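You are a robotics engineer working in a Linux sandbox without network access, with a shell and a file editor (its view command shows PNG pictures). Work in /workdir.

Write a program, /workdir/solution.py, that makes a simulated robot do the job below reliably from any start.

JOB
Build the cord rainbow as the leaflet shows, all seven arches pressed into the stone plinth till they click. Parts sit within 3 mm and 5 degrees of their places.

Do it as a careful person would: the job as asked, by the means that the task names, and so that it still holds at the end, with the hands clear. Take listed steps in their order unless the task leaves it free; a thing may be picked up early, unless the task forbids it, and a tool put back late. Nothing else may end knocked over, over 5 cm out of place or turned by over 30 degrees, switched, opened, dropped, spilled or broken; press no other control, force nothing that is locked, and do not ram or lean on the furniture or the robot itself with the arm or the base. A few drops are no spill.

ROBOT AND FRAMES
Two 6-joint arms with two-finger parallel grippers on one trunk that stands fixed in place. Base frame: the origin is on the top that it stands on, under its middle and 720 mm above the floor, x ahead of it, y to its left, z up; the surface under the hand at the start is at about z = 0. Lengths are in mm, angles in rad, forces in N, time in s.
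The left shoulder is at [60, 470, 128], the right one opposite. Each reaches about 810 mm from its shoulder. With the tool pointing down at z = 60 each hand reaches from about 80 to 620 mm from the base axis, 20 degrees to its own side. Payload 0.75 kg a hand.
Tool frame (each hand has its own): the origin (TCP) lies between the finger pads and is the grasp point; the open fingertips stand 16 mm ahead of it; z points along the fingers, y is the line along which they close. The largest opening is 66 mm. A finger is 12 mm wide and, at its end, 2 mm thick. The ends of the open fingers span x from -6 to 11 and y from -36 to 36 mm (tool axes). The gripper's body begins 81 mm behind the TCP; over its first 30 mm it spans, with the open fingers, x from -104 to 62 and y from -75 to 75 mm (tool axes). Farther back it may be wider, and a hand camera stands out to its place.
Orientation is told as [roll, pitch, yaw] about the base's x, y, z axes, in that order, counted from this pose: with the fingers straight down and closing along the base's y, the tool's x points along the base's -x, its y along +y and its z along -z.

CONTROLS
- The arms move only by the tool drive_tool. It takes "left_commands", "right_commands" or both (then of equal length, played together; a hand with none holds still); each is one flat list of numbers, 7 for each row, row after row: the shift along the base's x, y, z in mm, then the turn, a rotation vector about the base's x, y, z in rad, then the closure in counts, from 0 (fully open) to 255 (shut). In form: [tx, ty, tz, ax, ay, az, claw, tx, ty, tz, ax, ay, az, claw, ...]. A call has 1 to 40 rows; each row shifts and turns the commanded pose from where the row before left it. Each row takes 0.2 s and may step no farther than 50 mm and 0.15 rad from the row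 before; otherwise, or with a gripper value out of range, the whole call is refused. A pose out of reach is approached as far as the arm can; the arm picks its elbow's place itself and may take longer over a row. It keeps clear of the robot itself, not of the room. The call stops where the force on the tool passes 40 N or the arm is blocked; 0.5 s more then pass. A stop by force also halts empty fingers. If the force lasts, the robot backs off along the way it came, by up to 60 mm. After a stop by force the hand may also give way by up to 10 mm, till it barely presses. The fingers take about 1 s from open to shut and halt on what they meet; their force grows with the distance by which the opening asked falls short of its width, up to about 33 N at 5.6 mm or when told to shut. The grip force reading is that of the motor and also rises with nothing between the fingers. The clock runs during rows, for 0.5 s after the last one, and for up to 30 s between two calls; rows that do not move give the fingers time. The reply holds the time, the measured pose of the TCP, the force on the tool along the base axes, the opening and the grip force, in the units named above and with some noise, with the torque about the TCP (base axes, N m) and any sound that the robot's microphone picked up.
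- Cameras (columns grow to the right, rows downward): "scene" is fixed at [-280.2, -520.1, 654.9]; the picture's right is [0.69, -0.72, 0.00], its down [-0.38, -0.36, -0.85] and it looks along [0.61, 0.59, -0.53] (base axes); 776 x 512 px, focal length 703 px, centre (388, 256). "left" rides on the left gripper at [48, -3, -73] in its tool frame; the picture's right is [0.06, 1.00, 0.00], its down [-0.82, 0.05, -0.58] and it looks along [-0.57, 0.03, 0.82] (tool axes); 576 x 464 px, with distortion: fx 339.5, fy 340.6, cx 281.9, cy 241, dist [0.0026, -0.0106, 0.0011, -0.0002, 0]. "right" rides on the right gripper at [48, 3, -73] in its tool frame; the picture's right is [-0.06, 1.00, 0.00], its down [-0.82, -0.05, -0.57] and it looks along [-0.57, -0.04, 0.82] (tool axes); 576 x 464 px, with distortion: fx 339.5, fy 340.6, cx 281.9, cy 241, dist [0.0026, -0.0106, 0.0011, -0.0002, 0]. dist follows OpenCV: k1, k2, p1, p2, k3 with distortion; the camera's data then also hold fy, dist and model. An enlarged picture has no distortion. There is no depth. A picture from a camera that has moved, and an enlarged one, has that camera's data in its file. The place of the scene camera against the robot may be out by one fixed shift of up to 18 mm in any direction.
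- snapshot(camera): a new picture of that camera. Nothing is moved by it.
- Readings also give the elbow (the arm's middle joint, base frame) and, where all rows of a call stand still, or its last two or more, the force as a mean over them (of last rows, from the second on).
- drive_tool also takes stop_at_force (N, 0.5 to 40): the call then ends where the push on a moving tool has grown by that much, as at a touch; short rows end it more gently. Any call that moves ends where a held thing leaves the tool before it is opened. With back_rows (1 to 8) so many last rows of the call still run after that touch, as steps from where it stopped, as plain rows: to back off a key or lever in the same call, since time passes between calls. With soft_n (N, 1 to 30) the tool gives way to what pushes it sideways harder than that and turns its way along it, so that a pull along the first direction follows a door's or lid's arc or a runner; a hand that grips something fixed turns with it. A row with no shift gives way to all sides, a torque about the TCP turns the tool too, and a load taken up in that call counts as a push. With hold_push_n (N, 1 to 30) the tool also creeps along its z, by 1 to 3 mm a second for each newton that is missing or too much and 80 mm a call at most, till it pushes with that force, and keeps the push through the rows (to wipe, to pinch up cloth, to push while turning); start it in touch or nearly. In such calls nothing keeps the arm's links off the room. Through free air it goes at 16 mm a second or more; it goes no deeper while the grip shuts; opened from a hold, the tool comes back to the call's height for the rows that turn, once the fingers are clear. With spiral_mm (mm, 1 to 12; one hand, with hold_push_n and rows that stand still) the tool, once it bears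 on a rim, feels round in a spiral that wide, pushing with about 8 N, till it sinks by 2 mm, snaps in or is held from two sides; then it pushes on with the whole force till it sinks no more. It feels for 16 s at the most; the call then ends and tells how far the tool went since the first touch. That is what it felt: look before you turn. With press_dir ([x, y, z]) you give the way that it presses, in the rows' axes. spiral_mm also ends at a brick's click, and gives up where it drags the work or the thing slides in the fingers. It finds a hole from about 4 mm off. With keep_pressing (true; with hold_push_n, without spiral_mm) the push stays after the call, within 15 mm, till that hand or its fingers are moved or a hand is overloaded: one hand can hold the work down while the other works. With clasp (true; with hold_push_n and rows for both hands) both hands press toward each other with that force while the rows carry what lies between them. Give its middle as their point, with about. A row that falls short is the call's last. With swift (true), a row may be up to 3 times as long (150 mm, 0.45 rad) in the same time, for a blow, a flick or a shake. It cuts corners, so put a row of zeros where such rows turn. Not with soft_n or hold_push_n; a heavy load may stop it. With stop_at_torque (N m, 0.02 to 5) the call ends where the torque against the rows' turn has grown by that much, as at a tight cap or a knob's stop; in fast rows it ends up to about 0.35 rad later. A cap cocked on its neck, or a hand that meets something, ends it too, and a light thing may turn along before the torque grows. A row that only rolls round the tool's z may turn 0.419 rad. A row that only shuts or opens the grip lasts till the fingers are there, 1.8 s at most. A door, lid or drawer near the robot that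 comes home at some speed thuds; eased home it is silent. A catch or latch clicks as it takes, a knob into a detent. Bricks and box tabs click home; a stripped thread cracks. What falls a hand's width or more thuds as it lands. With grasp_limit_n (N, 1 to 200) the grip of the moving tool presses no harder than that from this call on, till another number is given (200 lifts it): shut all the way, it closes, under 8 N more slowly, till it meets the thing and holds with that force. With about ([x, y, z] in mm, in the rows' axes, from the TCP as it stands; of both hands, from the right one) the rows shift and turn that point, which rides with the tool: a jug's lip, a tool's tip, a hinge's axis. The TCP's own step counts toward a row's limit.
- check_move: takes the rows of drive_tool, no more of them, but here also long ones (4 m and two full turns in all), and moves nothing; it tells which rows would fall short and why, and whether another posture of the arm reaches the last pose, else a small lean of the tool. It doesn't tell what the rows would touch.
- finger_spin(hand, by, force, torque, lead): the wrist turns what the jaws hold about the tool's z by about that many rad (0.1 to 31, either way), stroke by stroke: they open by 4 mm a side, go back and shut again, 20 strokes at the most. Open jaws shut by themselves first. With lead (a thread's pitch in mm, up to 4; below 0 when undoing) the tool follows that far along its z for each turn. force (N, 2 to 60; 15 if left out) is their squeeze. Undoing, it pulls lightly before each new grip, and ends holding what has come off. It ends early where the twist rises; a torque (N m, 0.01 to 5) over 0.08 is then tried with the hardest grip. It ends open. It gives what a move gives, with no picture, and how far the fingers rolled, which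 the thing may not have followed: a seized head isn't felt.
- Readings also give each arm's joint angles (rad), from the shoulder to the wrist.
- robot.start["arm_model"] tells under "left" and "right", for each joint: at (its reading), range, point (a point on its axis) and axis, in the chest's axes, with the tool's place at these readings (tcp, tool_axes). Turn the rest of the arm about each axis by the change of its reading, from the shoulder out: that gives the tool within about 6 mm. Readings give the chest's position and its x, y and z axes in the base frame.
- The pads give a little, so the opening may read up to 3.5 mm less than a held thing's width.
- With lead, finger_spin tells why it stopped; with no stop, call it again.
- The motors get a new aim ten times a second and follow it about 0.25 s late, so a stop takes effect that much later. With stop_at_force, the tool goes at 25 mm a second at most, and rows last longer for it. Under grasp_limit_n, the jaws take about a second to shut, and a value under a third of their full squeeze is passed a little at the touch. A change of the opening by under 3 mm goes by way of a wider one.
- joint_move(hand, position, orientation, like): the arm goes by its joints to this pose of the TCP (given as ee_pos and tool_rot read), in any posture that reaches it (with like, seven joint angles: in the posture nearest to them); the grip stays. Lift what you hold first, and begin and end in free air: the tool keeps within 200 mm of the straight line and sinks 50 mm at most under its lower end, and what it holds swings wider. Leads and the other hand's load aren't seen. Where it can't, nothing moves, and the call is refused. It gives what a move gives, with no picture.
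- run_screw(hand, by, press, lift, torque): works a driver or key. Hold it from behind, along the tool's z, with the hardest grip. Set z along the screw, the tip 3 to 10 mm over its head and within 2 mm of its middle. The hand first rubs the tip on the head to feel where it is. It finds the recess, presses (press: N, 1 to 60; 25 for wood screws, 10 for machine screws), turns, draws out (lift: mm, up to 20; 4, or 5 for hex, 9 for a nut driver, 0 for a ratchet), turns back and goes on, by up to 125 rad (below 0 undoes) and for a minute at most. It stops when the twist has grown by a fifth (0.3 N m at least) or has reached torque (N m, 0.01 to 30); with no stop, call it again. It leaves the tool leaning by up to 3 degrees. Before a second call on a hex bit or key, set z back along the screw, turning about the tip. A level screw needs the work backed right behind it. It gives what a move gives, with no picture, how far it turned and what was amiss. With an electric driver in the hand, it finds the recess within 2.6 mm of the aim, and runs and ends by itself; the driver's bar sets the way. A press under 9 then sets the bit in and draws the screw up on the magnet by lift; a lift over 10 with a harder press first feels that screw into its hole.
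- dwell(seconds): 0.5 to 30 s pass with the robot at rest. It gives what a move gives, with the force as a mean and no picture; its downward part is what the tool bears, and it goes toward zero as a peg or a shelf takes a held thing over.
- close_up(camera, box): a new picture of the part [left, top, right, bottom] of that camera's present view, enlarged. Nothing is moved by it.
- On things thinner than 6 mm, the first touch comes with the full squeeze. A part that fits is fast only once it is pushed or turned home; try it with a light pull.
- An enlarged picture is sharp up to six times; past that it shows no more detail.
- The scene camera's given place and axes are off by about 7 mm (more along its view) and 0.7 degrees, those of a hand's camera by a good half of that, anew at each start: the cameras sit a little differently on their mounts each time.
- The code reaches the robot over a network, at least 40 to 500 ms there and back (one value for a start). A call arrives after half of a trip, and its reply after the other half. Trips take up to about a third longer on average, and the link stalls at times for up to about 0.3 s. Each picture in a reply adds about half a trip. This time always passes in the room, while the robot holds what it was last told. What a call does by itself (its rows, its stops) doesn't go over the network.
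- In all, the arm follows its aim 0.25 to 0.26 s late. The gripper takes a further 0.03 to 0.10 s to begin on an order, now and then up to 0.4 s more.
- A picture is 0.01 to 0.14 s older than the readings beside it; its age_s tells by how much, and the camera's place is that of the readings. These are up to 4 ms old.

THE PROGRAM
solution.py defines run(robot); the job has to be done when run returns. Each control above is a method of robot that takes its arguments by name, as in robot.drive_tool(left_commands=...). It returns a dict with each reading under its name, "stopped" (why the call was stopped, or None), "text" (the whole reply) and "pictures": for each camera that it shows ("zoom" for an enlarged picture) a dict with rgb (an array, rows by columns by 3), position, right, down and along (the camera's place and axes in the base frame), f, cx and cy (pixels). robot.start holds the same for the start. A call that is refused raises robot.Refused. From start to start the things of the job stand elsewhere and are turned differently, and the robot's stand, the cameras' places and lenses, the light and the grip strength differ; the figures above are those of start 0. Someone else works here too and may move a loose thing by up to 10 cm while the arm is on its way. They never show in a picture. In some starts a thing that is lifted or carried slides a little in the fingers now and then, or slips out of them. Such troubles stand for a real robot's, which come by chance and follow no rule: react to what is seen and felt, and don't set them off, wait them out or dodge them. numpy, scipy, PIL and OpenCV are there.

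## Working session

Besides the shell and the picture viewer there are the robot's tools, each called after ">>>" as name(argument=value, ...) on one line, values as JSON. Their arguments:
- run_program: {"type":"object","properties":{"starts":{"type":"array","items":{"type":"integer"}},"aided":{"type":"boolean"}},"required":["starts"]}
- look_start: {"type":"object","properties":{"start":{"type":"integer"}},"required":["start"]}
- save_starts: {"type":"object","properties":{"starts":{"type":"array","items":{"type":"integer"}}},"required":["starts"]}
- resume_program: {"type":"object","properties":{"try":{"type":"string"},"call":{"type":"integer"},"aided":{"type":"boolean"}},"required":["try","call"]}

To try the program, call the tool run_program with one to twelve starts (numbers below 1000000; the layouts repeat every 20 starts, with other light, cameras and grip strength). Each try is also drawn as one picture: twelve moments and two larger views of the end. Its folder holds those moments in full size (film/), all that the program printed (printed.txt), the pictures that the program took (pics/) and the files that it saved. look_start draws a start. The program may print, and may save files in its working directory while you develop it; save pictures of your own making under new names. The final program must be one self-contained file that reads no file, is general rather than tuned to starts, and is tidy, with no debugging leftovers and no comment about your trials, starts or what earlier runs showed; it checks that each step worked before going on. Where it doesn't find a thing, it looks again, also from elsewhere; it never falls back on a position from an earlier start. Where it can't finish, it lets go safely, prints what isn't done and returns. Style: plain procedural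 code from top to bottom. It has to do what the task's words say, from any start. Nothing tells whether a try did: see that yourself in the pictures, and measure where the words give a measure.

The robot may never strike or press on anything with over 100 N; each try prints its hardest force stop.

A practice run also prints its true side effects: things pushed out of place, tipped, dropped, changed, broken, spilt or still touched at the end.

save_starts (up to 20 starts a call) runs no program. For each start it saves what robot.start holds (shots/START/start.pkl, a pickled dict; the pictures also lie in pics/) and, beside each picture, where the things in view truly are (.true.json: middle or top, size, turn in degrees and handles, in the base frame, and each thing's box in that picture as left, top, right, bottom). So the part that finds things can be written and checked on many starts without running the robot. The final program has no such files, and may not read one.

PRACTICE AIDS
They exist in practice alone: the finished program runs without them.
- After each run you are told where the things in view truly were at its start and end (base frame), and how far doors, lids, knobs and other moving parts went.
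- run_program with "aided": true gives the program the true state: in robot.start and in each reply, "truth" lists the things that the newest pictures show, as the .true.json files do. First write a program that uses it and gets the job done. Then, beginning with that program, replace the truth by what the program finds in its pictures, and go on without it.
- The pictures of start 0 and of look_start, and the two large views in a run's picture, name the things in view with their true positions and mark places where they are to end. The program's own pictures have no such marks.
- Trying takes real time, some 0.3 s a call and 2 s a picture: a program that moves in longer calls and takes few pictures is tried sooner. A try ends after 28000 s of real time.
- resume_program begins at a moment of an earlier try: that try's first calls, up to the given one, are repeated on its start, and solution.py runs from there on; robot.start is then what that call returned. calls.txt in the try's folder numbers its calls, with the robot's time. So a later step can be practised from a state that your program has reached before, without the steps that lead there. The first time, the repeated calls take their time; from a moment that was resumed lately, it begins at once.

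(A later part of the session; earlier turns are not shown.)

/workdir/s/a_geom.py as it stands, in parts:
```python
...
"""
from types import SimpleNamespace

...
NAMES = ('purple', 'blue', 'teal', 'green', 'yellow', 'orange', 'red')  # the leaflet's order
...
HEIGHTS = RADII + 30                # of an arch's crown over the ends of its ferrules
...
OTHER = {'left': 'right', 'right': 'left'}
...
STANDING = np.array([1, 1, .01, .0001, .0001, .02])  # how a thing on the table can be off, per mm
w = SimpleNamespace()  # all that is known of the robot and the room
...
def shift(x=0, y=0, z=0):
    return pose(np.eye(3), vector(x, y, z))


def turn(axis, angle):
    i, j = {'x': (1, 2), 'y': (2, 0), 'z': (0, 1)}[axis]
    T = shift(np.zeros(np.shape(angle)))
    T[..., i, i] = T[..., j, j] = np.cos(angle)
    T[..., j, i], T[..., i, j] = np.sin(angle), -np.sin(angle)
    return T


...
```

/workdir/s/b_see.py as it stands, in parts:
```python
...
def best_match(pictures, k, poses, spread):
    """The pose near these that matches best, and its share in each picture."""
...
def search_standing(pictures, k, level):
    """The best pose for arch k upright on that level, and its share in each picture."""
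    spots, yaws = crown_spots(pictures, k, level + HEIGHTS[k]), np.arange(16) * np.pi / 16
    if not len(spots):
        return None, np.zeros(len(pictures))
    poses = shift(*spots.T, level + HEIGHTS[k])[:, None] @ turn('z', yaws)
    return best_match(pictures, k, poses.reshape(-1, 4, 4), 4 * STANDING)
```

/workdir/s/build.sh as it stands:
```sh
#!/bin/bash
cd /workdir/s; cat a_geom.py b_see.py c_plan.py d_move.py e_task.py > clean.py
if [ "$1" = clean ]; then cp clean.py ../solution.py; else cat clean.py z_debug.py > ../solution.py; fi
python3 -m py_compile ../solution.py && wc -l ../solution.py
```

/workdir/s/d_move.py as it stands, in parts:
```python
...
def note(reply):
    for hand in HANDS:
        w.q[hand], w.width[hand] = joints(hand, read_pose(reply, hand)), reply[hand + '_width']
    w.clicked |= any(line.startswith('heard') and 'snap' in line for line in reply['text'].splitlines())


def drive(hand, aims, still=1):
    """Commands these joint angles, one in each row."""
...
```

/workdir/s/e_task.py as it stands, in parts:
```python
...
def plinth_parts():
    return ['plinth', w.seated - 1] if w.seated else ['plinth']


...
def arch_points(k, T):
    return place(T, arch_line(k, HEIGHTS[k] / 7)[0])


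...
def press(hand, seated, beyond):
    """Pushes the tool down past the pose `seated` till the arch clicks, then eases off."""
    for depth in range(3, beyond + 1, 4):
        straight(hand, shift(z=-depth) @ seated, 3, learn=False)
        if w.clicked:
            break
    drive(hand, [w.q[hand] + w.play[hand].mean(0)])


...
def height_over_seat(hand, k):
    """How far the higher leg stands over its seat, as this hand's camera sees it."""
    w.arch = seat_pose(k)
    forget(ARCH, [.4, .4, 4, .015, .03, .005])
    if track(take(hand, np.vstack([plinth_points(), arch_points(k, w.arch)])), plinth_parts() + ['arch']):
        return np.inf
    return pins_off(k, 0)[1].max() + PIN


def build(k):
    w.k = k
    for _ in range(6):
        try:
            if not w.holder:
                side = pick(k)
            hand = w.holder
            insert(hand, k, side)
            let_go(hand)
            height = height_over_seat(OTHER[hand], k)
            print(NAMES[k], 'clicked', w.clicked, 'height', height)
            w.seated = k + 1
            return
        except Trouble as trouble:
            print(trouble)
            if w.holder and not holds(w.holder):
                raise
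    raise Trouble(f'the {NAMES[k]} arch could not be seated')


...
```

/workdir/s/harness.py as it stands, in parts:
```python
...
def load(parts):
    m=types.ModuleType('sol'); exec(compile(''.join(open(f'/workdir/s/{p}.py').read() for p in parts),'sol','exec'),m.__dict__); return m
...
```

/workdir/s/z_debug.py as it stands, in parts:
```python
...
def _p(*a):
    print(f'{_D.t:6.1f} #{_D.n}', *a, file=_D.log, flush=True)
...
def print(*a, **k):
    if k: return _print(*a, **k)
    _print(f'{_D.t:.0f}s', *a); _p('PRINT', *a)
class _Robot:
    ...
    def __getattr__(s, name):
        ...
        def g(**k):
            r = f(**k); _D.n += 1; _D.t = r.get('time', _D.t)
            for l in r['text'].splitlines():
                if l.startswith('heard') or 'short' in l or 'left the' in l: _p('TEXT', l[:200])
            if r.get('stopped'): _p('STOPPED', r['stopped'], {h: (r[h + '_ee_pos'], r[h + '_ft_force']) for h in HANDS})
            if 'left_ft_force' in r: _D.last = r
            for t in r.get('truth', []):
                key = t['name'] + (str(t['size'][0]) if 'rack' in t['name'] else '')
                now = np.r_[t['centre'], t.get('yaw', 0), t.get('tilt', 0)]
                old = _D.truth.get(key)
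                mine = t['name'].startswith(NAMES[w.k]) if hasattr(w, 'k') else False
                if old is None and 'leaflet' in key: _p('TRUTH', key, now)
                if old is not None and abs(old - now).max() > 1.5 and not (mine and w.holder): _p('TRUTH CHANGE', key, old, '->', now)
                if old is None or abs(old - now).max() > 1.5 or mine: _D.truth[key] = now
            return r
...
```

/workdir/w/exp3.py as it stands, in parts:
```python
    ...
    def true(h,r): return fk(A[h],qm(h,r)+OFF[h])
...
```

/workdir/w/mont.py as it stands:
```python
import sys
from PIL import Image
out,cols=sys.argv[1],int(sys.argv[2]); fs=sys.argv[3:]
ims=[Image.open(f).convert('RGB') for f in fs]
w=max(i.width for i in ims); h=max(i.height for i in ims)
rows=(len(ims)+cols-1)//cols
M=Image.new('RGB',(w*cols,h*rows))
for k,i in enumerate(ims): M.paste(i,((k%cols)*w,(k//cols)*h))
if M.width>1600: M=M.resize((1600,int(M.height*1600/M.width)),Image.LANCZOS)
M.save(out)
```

View /tmp/m.png

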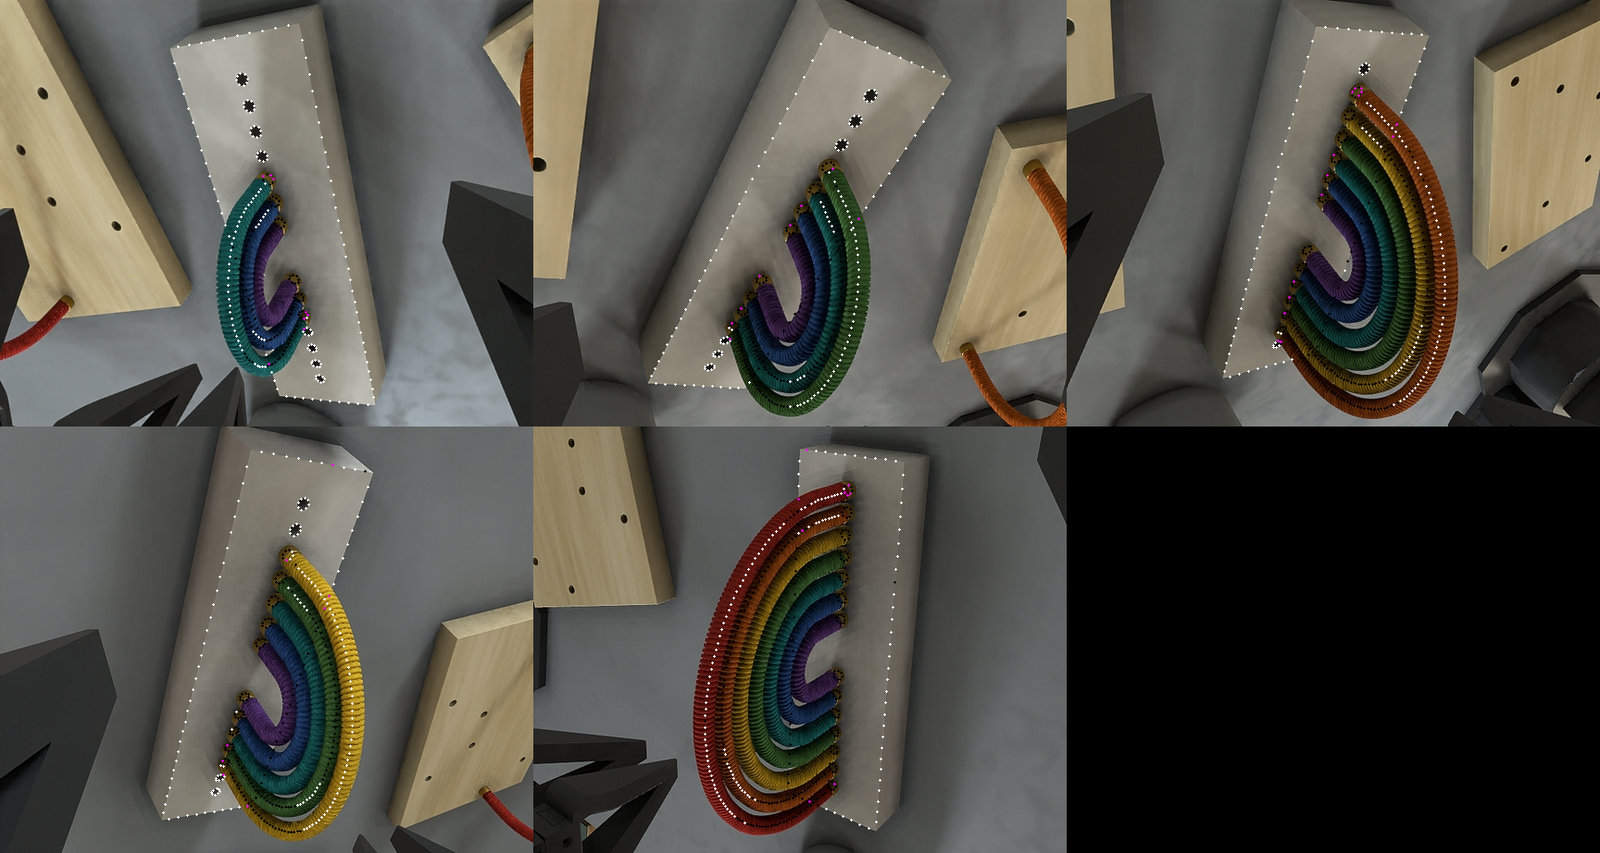

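```bash
cd /workdir; grep -h "PRINT" runs/010_start*/log.txt | cut -c1-90; grep -n -B12 -A6 "was not where" runs/010_start3/log.txt | cut -c1-200; head -12 runs/010_start0/calls.txt | cut -c1-200; ls runs/010_start3/pics | sed -n '1,200p' | tr '\n' ' ' | cut -c1-1500
```

```text
 149.1 #72 PRINT purple clicked True height 0.519963844692505
 219.0 #110 PRINT blue clicked True height -0.030771503158590008
 286.9 #149 PRINT teal clicked True height inf
 350.5 #184 PRINT green clicked True height inf
 430.0 #225 PRINT yellow clicked True height 0.8333170153831873
 496.8 #262 PRINT orange clicked True height inf
 566.7 #300 PRINT red clicked True height 0.5311142142785457
 125.0 #64 PRINT purple clicked True height -0.15219621113643456
 194.8 #103 PRINT blue clicked True height 1.7387002768056021
 271.4 #146 PRINT teal clicked True height 1.0368699006995143
 343.0 #186 PRINT green clicked True height 0.2981492811770181
 422.7 #228 PRINT yellow clicked True height inf
 486.0 #263 PRINT orange clicked True height 0.31642883520285636
 558.5 #305 PRINT red clicked True height inf
 138.7 #68 PRINT purple clicked True height 0.27494808672147997
 219.9 #110 PRINT blue clicked True height 0.17950301176851724
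 279.4 #146 PRINT teal clicked True height 0.24072678977941564
 355.6 #189 PRINT green clicked True height 0.41250238455091903
 396.0 #204 PRINT the yellow arch was not where it had been seen
 466.6 #246 PRINT yellow clicked True height 0.05992792712386574
 544.5 #288 PRINT orange clicked True height 0.5956351994212667
 603.8 #322 PRINT red clicked True height 0.43290823079863117
 147.8 #70 PRINT purple clicked True height 0.7496767188409805
 227.8 #114 PRINT blue clicked True height 0.4853280559165256
 293.1 #150 PRINT teal clicked True height 0.40623396924350175
 366.4 #187 PRINT green clicked True height 0.011337601020272814
 439.4 #224 PRINT yellow clicked True height 0.2680816734380329
 545.6 #284 PRINT orange clicked True height 0.4201999850689617
 627.3 #328 PRINT red clicked True height 0.48906438758331205
679- 387.2 #201 TRUTH CHANGE spacer bead [ 270. -565.    8.   90.    0.] -> [ 205. -610.    8.   90.    0.]
680- 387.2 #201 TRUTH CHANGE spacer bead [ 205. -610.    8.   90.    0.] -> [ 270. -650.    8.   90.    0.]
681- 387.2 #201 > spot_arches
682- 387.2 #201 < spot_arches missing [5] {4: [321, 339], 5: [211, -198], 6: [304, 298]}
683- 391.9 #202 TRUTH CHANGE spacer bead [ 270. -650.    8.   90.    0.] -> [ 210. -530.    8.   90.    0.]
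684- 391.9 #202 TRUTH CHANGE spacer bead [ 210. -530.    8.   90.    0.] -> [ 270. -565.    8.   90.    0.]
685- 391.9 #202 TRUTH CHANGE spacer bead [ 270. -565.    8.   90.    0.] -> [ 205. -610.    8.   90.    0.]
686- 391.9 #202 TRUTH CHANGE spacer bead [ 205. -610.    8.   90.    0.] -> [ 270. -650.    8.   90.    0.]
687- 391.9 #202 go l [245.7 432.3 338.2] err [-4.3 -0.1  8.2] 1.2deg w 66.1
688- 396.0 #203 go r [195.2 -40.7 362.5] err [-0.2  1.1  4.1] 0.8deg w 65.2
689- 396.0 #204 > spot_arches
690- 396.0 #204 < spot_arches missing [] {4: [321, 339], 5: [211, -196], 6: [304, 298]}
691: 396.0 #204 PRINT the yellow arch was not where it had been seen
692- 396.0 #204 > pick 4
693- 396.0 #204 > plan_grasp 4
694- 396.0 #204 < plan_grasp left (array([0., 0.]), np.float64(7.5), np.float64(0.3034357151563889), np.float64(8.100987517525086), np.float64(3.0709938692080456), np.float64(0.374652347352063))
695- 400.6 #205 TRUTH CHANGE spacer bead [ 270. -650.    8.   90.    0.] -> [ 210. -530.    8.   90.    0.]
696- 400.6 #205 TRUTH CHANGE spacer bead [ 210. -530.    8.   90.    0.] -> [ 270. -565.    8.   90.    0.]
697- 400.6 #205 TRUTH CHANGE spacer bead [ 270. -565.    8.   90.    0.] -> [ 205. -610.    8.   90.    0.]
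1 1.9 s drive_tool
2 3.1 s drive_tool
3 6.7 s drive_tool
4 6.9 s snapshot
5 10.0 s drive_tool
6 10.2 s snapshot
7 15.7 s drive_tool
8 15.9 s snapshot
9 25.0 s drive_tool
10 26.5 s drive_tool
11 26.8 s snapshot
12 30.2 s drive_tool
000_left.json 000_left.png 000_right.json 000_right.png 000_scene.json 000_scene.png 005_left.json 005_left.png 009_right.json 009_right.png 013_left.json 013_left.png 016_left.json 016_left.png 019_left.json 019_left.png 022_left.json 022_left.png 026_right.json 026_right.png 029_right.json 029_right.png 031_right.json 031_right.png 034_right.json 034_right.png 038_left.json 038_left.png 042_right.json 042_right.png 046_left.json 046_left.png 050_left.json 050_left.png 053_left.json 053_left.png 061_right.json 061_right.png 064_zoom.json 064_zoom.png 067_zoom.json 067_zoom.png 068_left.json 068_left.png 074_zoom.json 074_zoom.png 088_zoom.json 088_zoom.png 092_right.json 092_right.png 097_right.json 097_right.png 102_right.json 102_right.png 111_left.json 111_left.png 113_zoom.json 113_zoom.png 116_zoom.json 116_zoom.png 117_right.json 117_right.png 122_zoom.json 122_zoom.png 137_zoom.json 137_zoom.png 140_left.json 140_left.png 144_left.json 144_left.png 147_left.json 147_left.png 156_right.json 156_right.png 158_zoom.json 158_zoom.png 160_zoom.json 160_zoom.png 161_left.json 161_left.png 164_zoom.json 164_zoom.png 177_zoom.json 177_zoom.png 180_right.json 180_right.png 186_right.json 186_right.png 189_right.json 189_right.png 198_left.json 198_left.png 200_zoom.json 200_zoom.png 203_zoom.json 203_zoom.png 204_right.json 204_right.png 209_zoom.json 209_zoom.png 224_zoom.json 224_zoom.png 227_left.json 227_left.png 230_left.json 230_left.png 234_right.json 234_right.png 237_
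```

```bash
cd /workdir; grep -v "spacer bead" runs/010_start3/log.txt | awk '$1>355 && $1<397' | cut -c1-200; ls runs/010_start3/pics/*.png | sed -n '45,62p' | tr '\n' ' '; python3 w/mont.py /tmp/m.png 3 runs/010_start3/pics/{198_left,200_zoom,203_zoom,204_right,209_zoom,227_left}.png
```

```text
 355.6 #188 straight r 35.0 err [ 0.2 -0.   1.9] 0.3deg  F [-0.7, -1.0, -8.1] w 21.8 play 
 355.6 #188 > height_over_seat left 3
 355.6 #189 track l  ok plinth:109/113/128 2:36/36/41 arch:50/50/50 sur1 dtips [-0.3 -0.4  0.4 -0.3 -0.8  0.1]
 355.6 #189 < height_over_seat 0.41250238455091903
 355.6 #189 PRINT green clicked True height 0.41250238455091903
 355.6 #189 > build 4
 355.6 #189 > pick 4
 355.6 #189 > plan_grasp 4
 355.6 #189 < plan_grasp left (array([0., 0.]), np.float64(7.5), np.float64(0.3034357151563889), np.float64(6.974501883547349), np.float64(3.0709938692080456), np.float64(0.31907775566338864))
 361.0 #190 go r [ 243.6 -434.7  338. ] err [-6.4 -2.3  8. ] 1.9deg w 21.8
 365.0 #191 go l [255.7 170.9 243.8] err [ 0.6 -1.5 -0.2] 1.4deg w 66.1
 365.0 #192 > spot_arches
 365.0 #192 < spot_arches missing [4] {4: [324, 336], 5: [211, -198], 6: [307, 298]}
 365.0 #192 > find_arches
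 365.0 #192 > spot_arches
 365.0 #192 < spot_arches missing [4, 5, 6] {4: [324, 336], 5: [211, -198], 6: [307, 298]}
 369.3 #193 go l [118.4 296.2 333.9] err [-1.5  4.3  8.4] 1.1deg w 66.1
 369.3 #194 > spot_arches
 369.3 #194 < spot_arches missing [5] {4: [321, 339], 5: [211, -198], 6: [304, 298]}
 372.0 #195 go l [250.7 430.7 335.3] err [ 0.7 -1.7  5.3] 0.8deg w 66.1
 374.3 #196 open r 66 -> 65.2 0.0 shifted [ 0.5 -0.2 -0.2]
 378.4 #197 go r [ 208.3 -392.7  372.5] err [-6.9 -1.8  8.7] 1.6deg w 65.2
 378.4 #198 > spot_arches
 378.4 #198 < spot_arches missing [5] {4: [321, 339], 5: [211, -198], 6: [304, 298]}
 382.9 #199 go r [ 249.3 -433.8  332.9] err [-0.7 -1.4  2.9] 0.7deg w 65.2
 387.2 #200 go l [282.8 517.6 334.7] err [1.  0.7 6.6] 1.0deg w 66.1
 387.2 #201 > spot_arches
 387.2 #201 < spot_arches missing [5] {4: [321, 339], 5: [211, -198], 6: [304, 298]}
 391.9 #202 go l [245.7 432.3 338.2] err [-4.3 -0.1  8.2] 1.2deg w 66.1
 396.0 #203 go r [195.2 -40.7 362.5] err [-0.2  1.1  4.1] 0.8deg w 65.2
 396.0 #204 > spot_arches
 396.0 #204 < spot_arches missing [] {4: [321, 339], 5: [211, -196], 6: [304, 298]}
 396.0 #204 PRINT the yellow arch was not where it had been seen
 396.0 #204 > pick 4
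 396.0 #204 > plan_grasp 4
 396.0 #204 < plan_grasp left (array([0., 0.]), np.float64(7.5), np.float64(0.3034357151563889), np.float64(8.100987517525086), np.float64(3.0709938692080456), np.float64(0.374652347352063))
runs/010_start3/pics/189_right.png runs/010_start3/pics/198_left.png runs/010_start3/pics/200_zoom.png runs/010_start3/pics/203_zoom.png runs/010_start3/pics/204_right.png runs/010_start3/pics/209_zoom.png runs/010_start3/pics/224_zoom.png runs/010_start3/pics/227_left.png runs/010_start3/pics/230_left.png runs/010_start3/pics/234_right.png runs/010_start3/pics/237_left.png runs/010_start3/pics/241_right.png runs/010_start3/pics/244_left.png runs/010_start3/pics/248_left.png runs/010_start3/pics/252_left.png runs/010_start3/pics/262_right.png runs/010_start3/pics/265_zoom.png runs/010_start3/pics/267_zoom.png 
```

```bash
cd /workdir; python3 - <<'E'
import json,glob
for f in sorted(glob.glob('runs/010_start3/pics/*left.json')):
    j=json.load(open(f)); print(f[-14:], j.get('position'), end=' | ')
E
```

```text
/000_left.json [350.6, 467.7, 349.8] | /005_left.json [350.3, 379.7, 309.7] | /013_left.json [368.0, 276.9, 306.7] | /016_left.json [319.1, -23.2, 333.8] | /019_left.json [107.1, 113.1, 306.4] | /022_left.json [96.2, -97.5, 302.7] | /038_left.json [140.5, 386.2, 402.3] | /046_left.json [238.5, 380.1, 332.2] | /050_left.json [225.1, 271.8, 217.8] | /053_left.json [233.3, 275.6, 167.2] | /068_left.json [211.9, 54.5, 215.1] | /111_left.json [387.7, 298.8, 251.9] | /140_left.json [43.5, 120.4, 280.2] | /144_left.json [228.3, 235.9, 218.1] | /147_left.json [228.5, 238.0, 195.0] | /161_left.json [221.7, 48.5, 252.5] | /198_left.json [427.0, 298.7, 301.0] | /227_left.json [229.8, 102.0, 291.0] | /230_left.json [62.9, 297.9, 391.2] | /237_left.json [274.2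, 564.3, 414.3] | /244_left.json [281.6, 470.5, 393.4] | /248_left.json [281.8, 358.5, 248.9] | /252_left.json [281.5, 359.6, 224.7] | /268_left.json [222.4, 45.2, 288.7] | /308_left.json [395.5, 319.2, 281.0] | /334_left.json [132.1, 152.6, 316.7] | /339_left.json [251.4, 323.9, 270.1] | /341_left.json [254.4, 324.0, 247.0] | /354_left.json [219.8, 56.3, 320.2] | 
```

```bash
cd /workdir; python3 w/mont.py /tmp/m.png 2 runs/010_start3/pics/{227_left,230_left,234_right,237_left}.png
```

```text
(no output)
```

View /tmp/m.png

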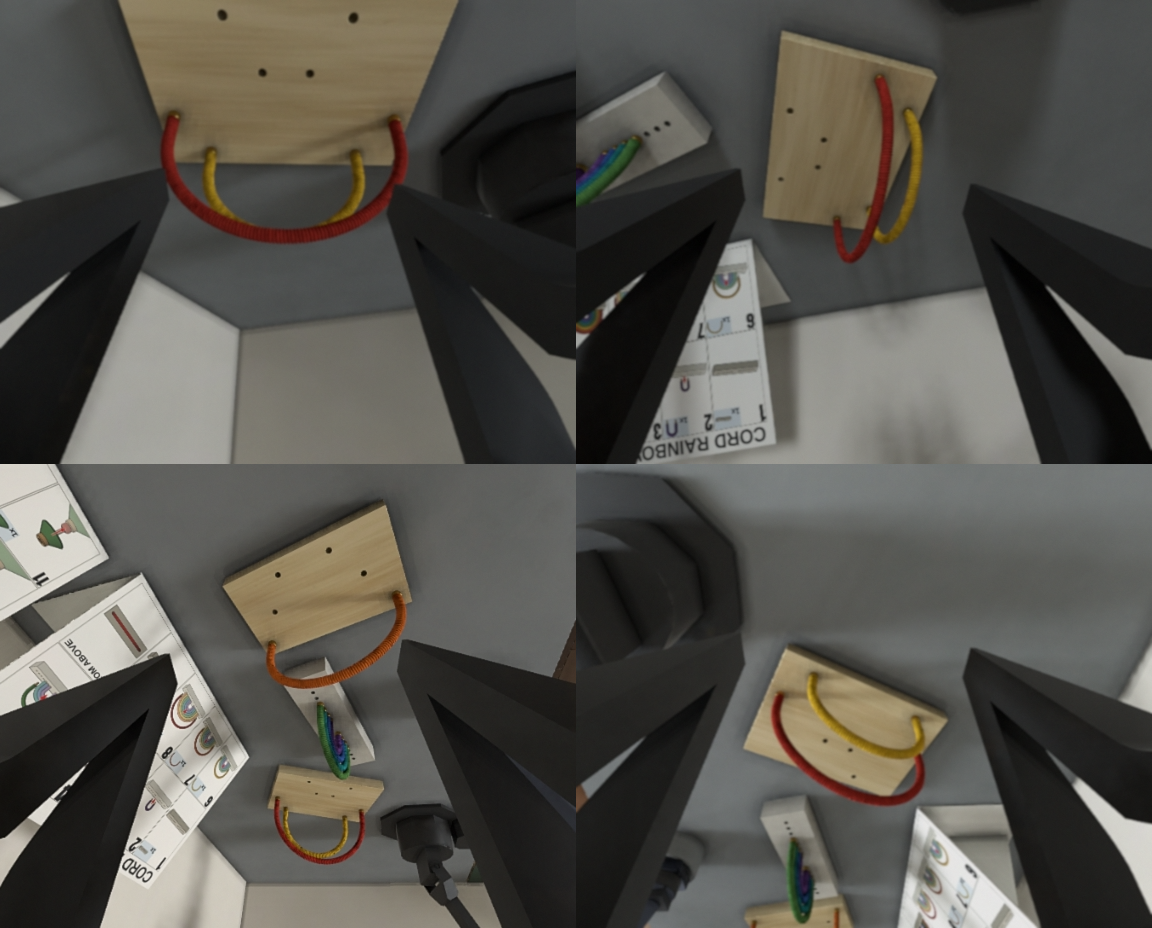

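```bash
cd /workdir/s; python3 - <<'E'
import re
def sub(f,a,b):
    s=open(f).read(); assert s.count(a)==1,(f,a,s.count(a)); open(f,'w').write(s.replace(a,b))
sub('d_move.py',"""    w.clicked |= any(line.startswith('heard') and 'snap' in line for line in reply['text'].splitlines())
""","""    for sound in re.findall('snap|pop', ' '.join(re.findall('heard.*', reply['text']))):
        w.clicked = sound == 'snap'  # a catch snaps as it takes and pops as it lets go
""")
sub('a_geom.py',"from types import","import re\nfrom types import")
sub('e_task.py',"""till the arch clicks, then eases off.\"\"\"""","""till the arch clicks.\"\"\"""")
sub('e_task.py',"""    drive(hand, [w.q[hand] + w.play[hand].mean(0)])
""","")
sub('e_task.py',"""arch_points(k, w.arch)])), plinth_parts() + ['arch']):""","""arch_points(k, w.arch)])), ['plinth', 'arch']):""")
sub('e_task.py',"""            height = height_over_seat(OTHER[hand], k)
            print(NAMES[k], 'clicked', w.clicked, 'height', height)
            w.seated = k + 1
""","""            w.seated = k + 1
            height = height_over_seat(OTHER[hand], k)
            if not w.clicked or height > 1:
                print(NAMES[k], 'clicked', w.clicked, 'height', height)
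""")
sub('b_see.py',"""    if not len(spots):
        return None, np.zeros(len(pictures))
    poses = shift(*spots.T, level + HEIGHTS[k])[:, None] @ turn('z', yaws)
    return best_match(pictures, k, poses.reshape(-1, 4, 4), 4 * STANDING)""","""    poses = (shift(*spots.T, level + HEIGHTS[k])[:, None] @ turn('z', yaws)).reshape(-1, 4, 4)
    if k in w.loose:
        poses = np.vstack([poses, w.loose[k][None]])
    if not len(poses):
        return None, np.zeros(len(pictures))
    return best_match(pictures, k, poses, 4 * STANDING)""")
sub('z_debug.py',"""                key = t['name'] + ""","""                if not any(s in t['name'] for s in ('arch', 'plinth', 'leaflet')): continue
                key = t['name'] + """)
sub('z_debug.py',"""if old is not None and abs(old - now).max() > 1.5 and not (mine and w.holder): _p('TRUTH CHANGE', key, old, '->', now)""",
"""if old is not None and abs(old - now).max() > 1.5 and not (mine and (w.holder or w.seated > w.k)) and 'leaflet' not in key: _p('TRUTH CHANGE', key, old, '->', now)""")
E
./build.sh; python3 -c "
import json;print(json.dumps(json.load(open('/workdir/shots/0/pics/000_scene.true.json')))[:900])"
```

```text
1293 ../solution.py
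{"time_s": 0.0, "things": [{"name": "stone plinth", "centre": [223.0, -3.0, 17.0], "size": [250.0, 72.0, 34.0], "yaw": -168.0, "tilt": 0, "foot_top_z": [0.0, 34.0], "box": [296, 303, 442, 447]}, {"name": "purple cord arch", "centre": [242.0, 185.0, 43.0], "size": [55.0, 12.0, 72.0], "yaw": 20.0, "tilt": 0, "foot_top_z": [7.0, 79.0], "box": [284, 271, 305, 313]}, {"name": "blue cord arch", "centre": [327.0, -243.0, 50.0], "size": [83.0, 12.0, 86.0], "yaw": 39.0, "tilt": 0, "foot_top_z": [7.0, 93.0], "box": [562, 360, 584, 435]}, {"name": "teal cord arch", "centre": [257.0, 143.0, 57.0], "size": [109.0, 12.0, 100.0], "yaw": 20.0, "tilt": 0, "foot_top_z": [7.0, 107.0], "box": [300, 259, 340, 331]}, {"name": "green cord arch", "centre": [300.0, -209.0, 64.0], "size": [137.0, 12.0, 114.0], "yaw": 39.0, "tilt": 0, "foot_top_z": [7.0, 121.0], "box": [526, 336, 550, 451]}, {"name": "yellow cord 
```

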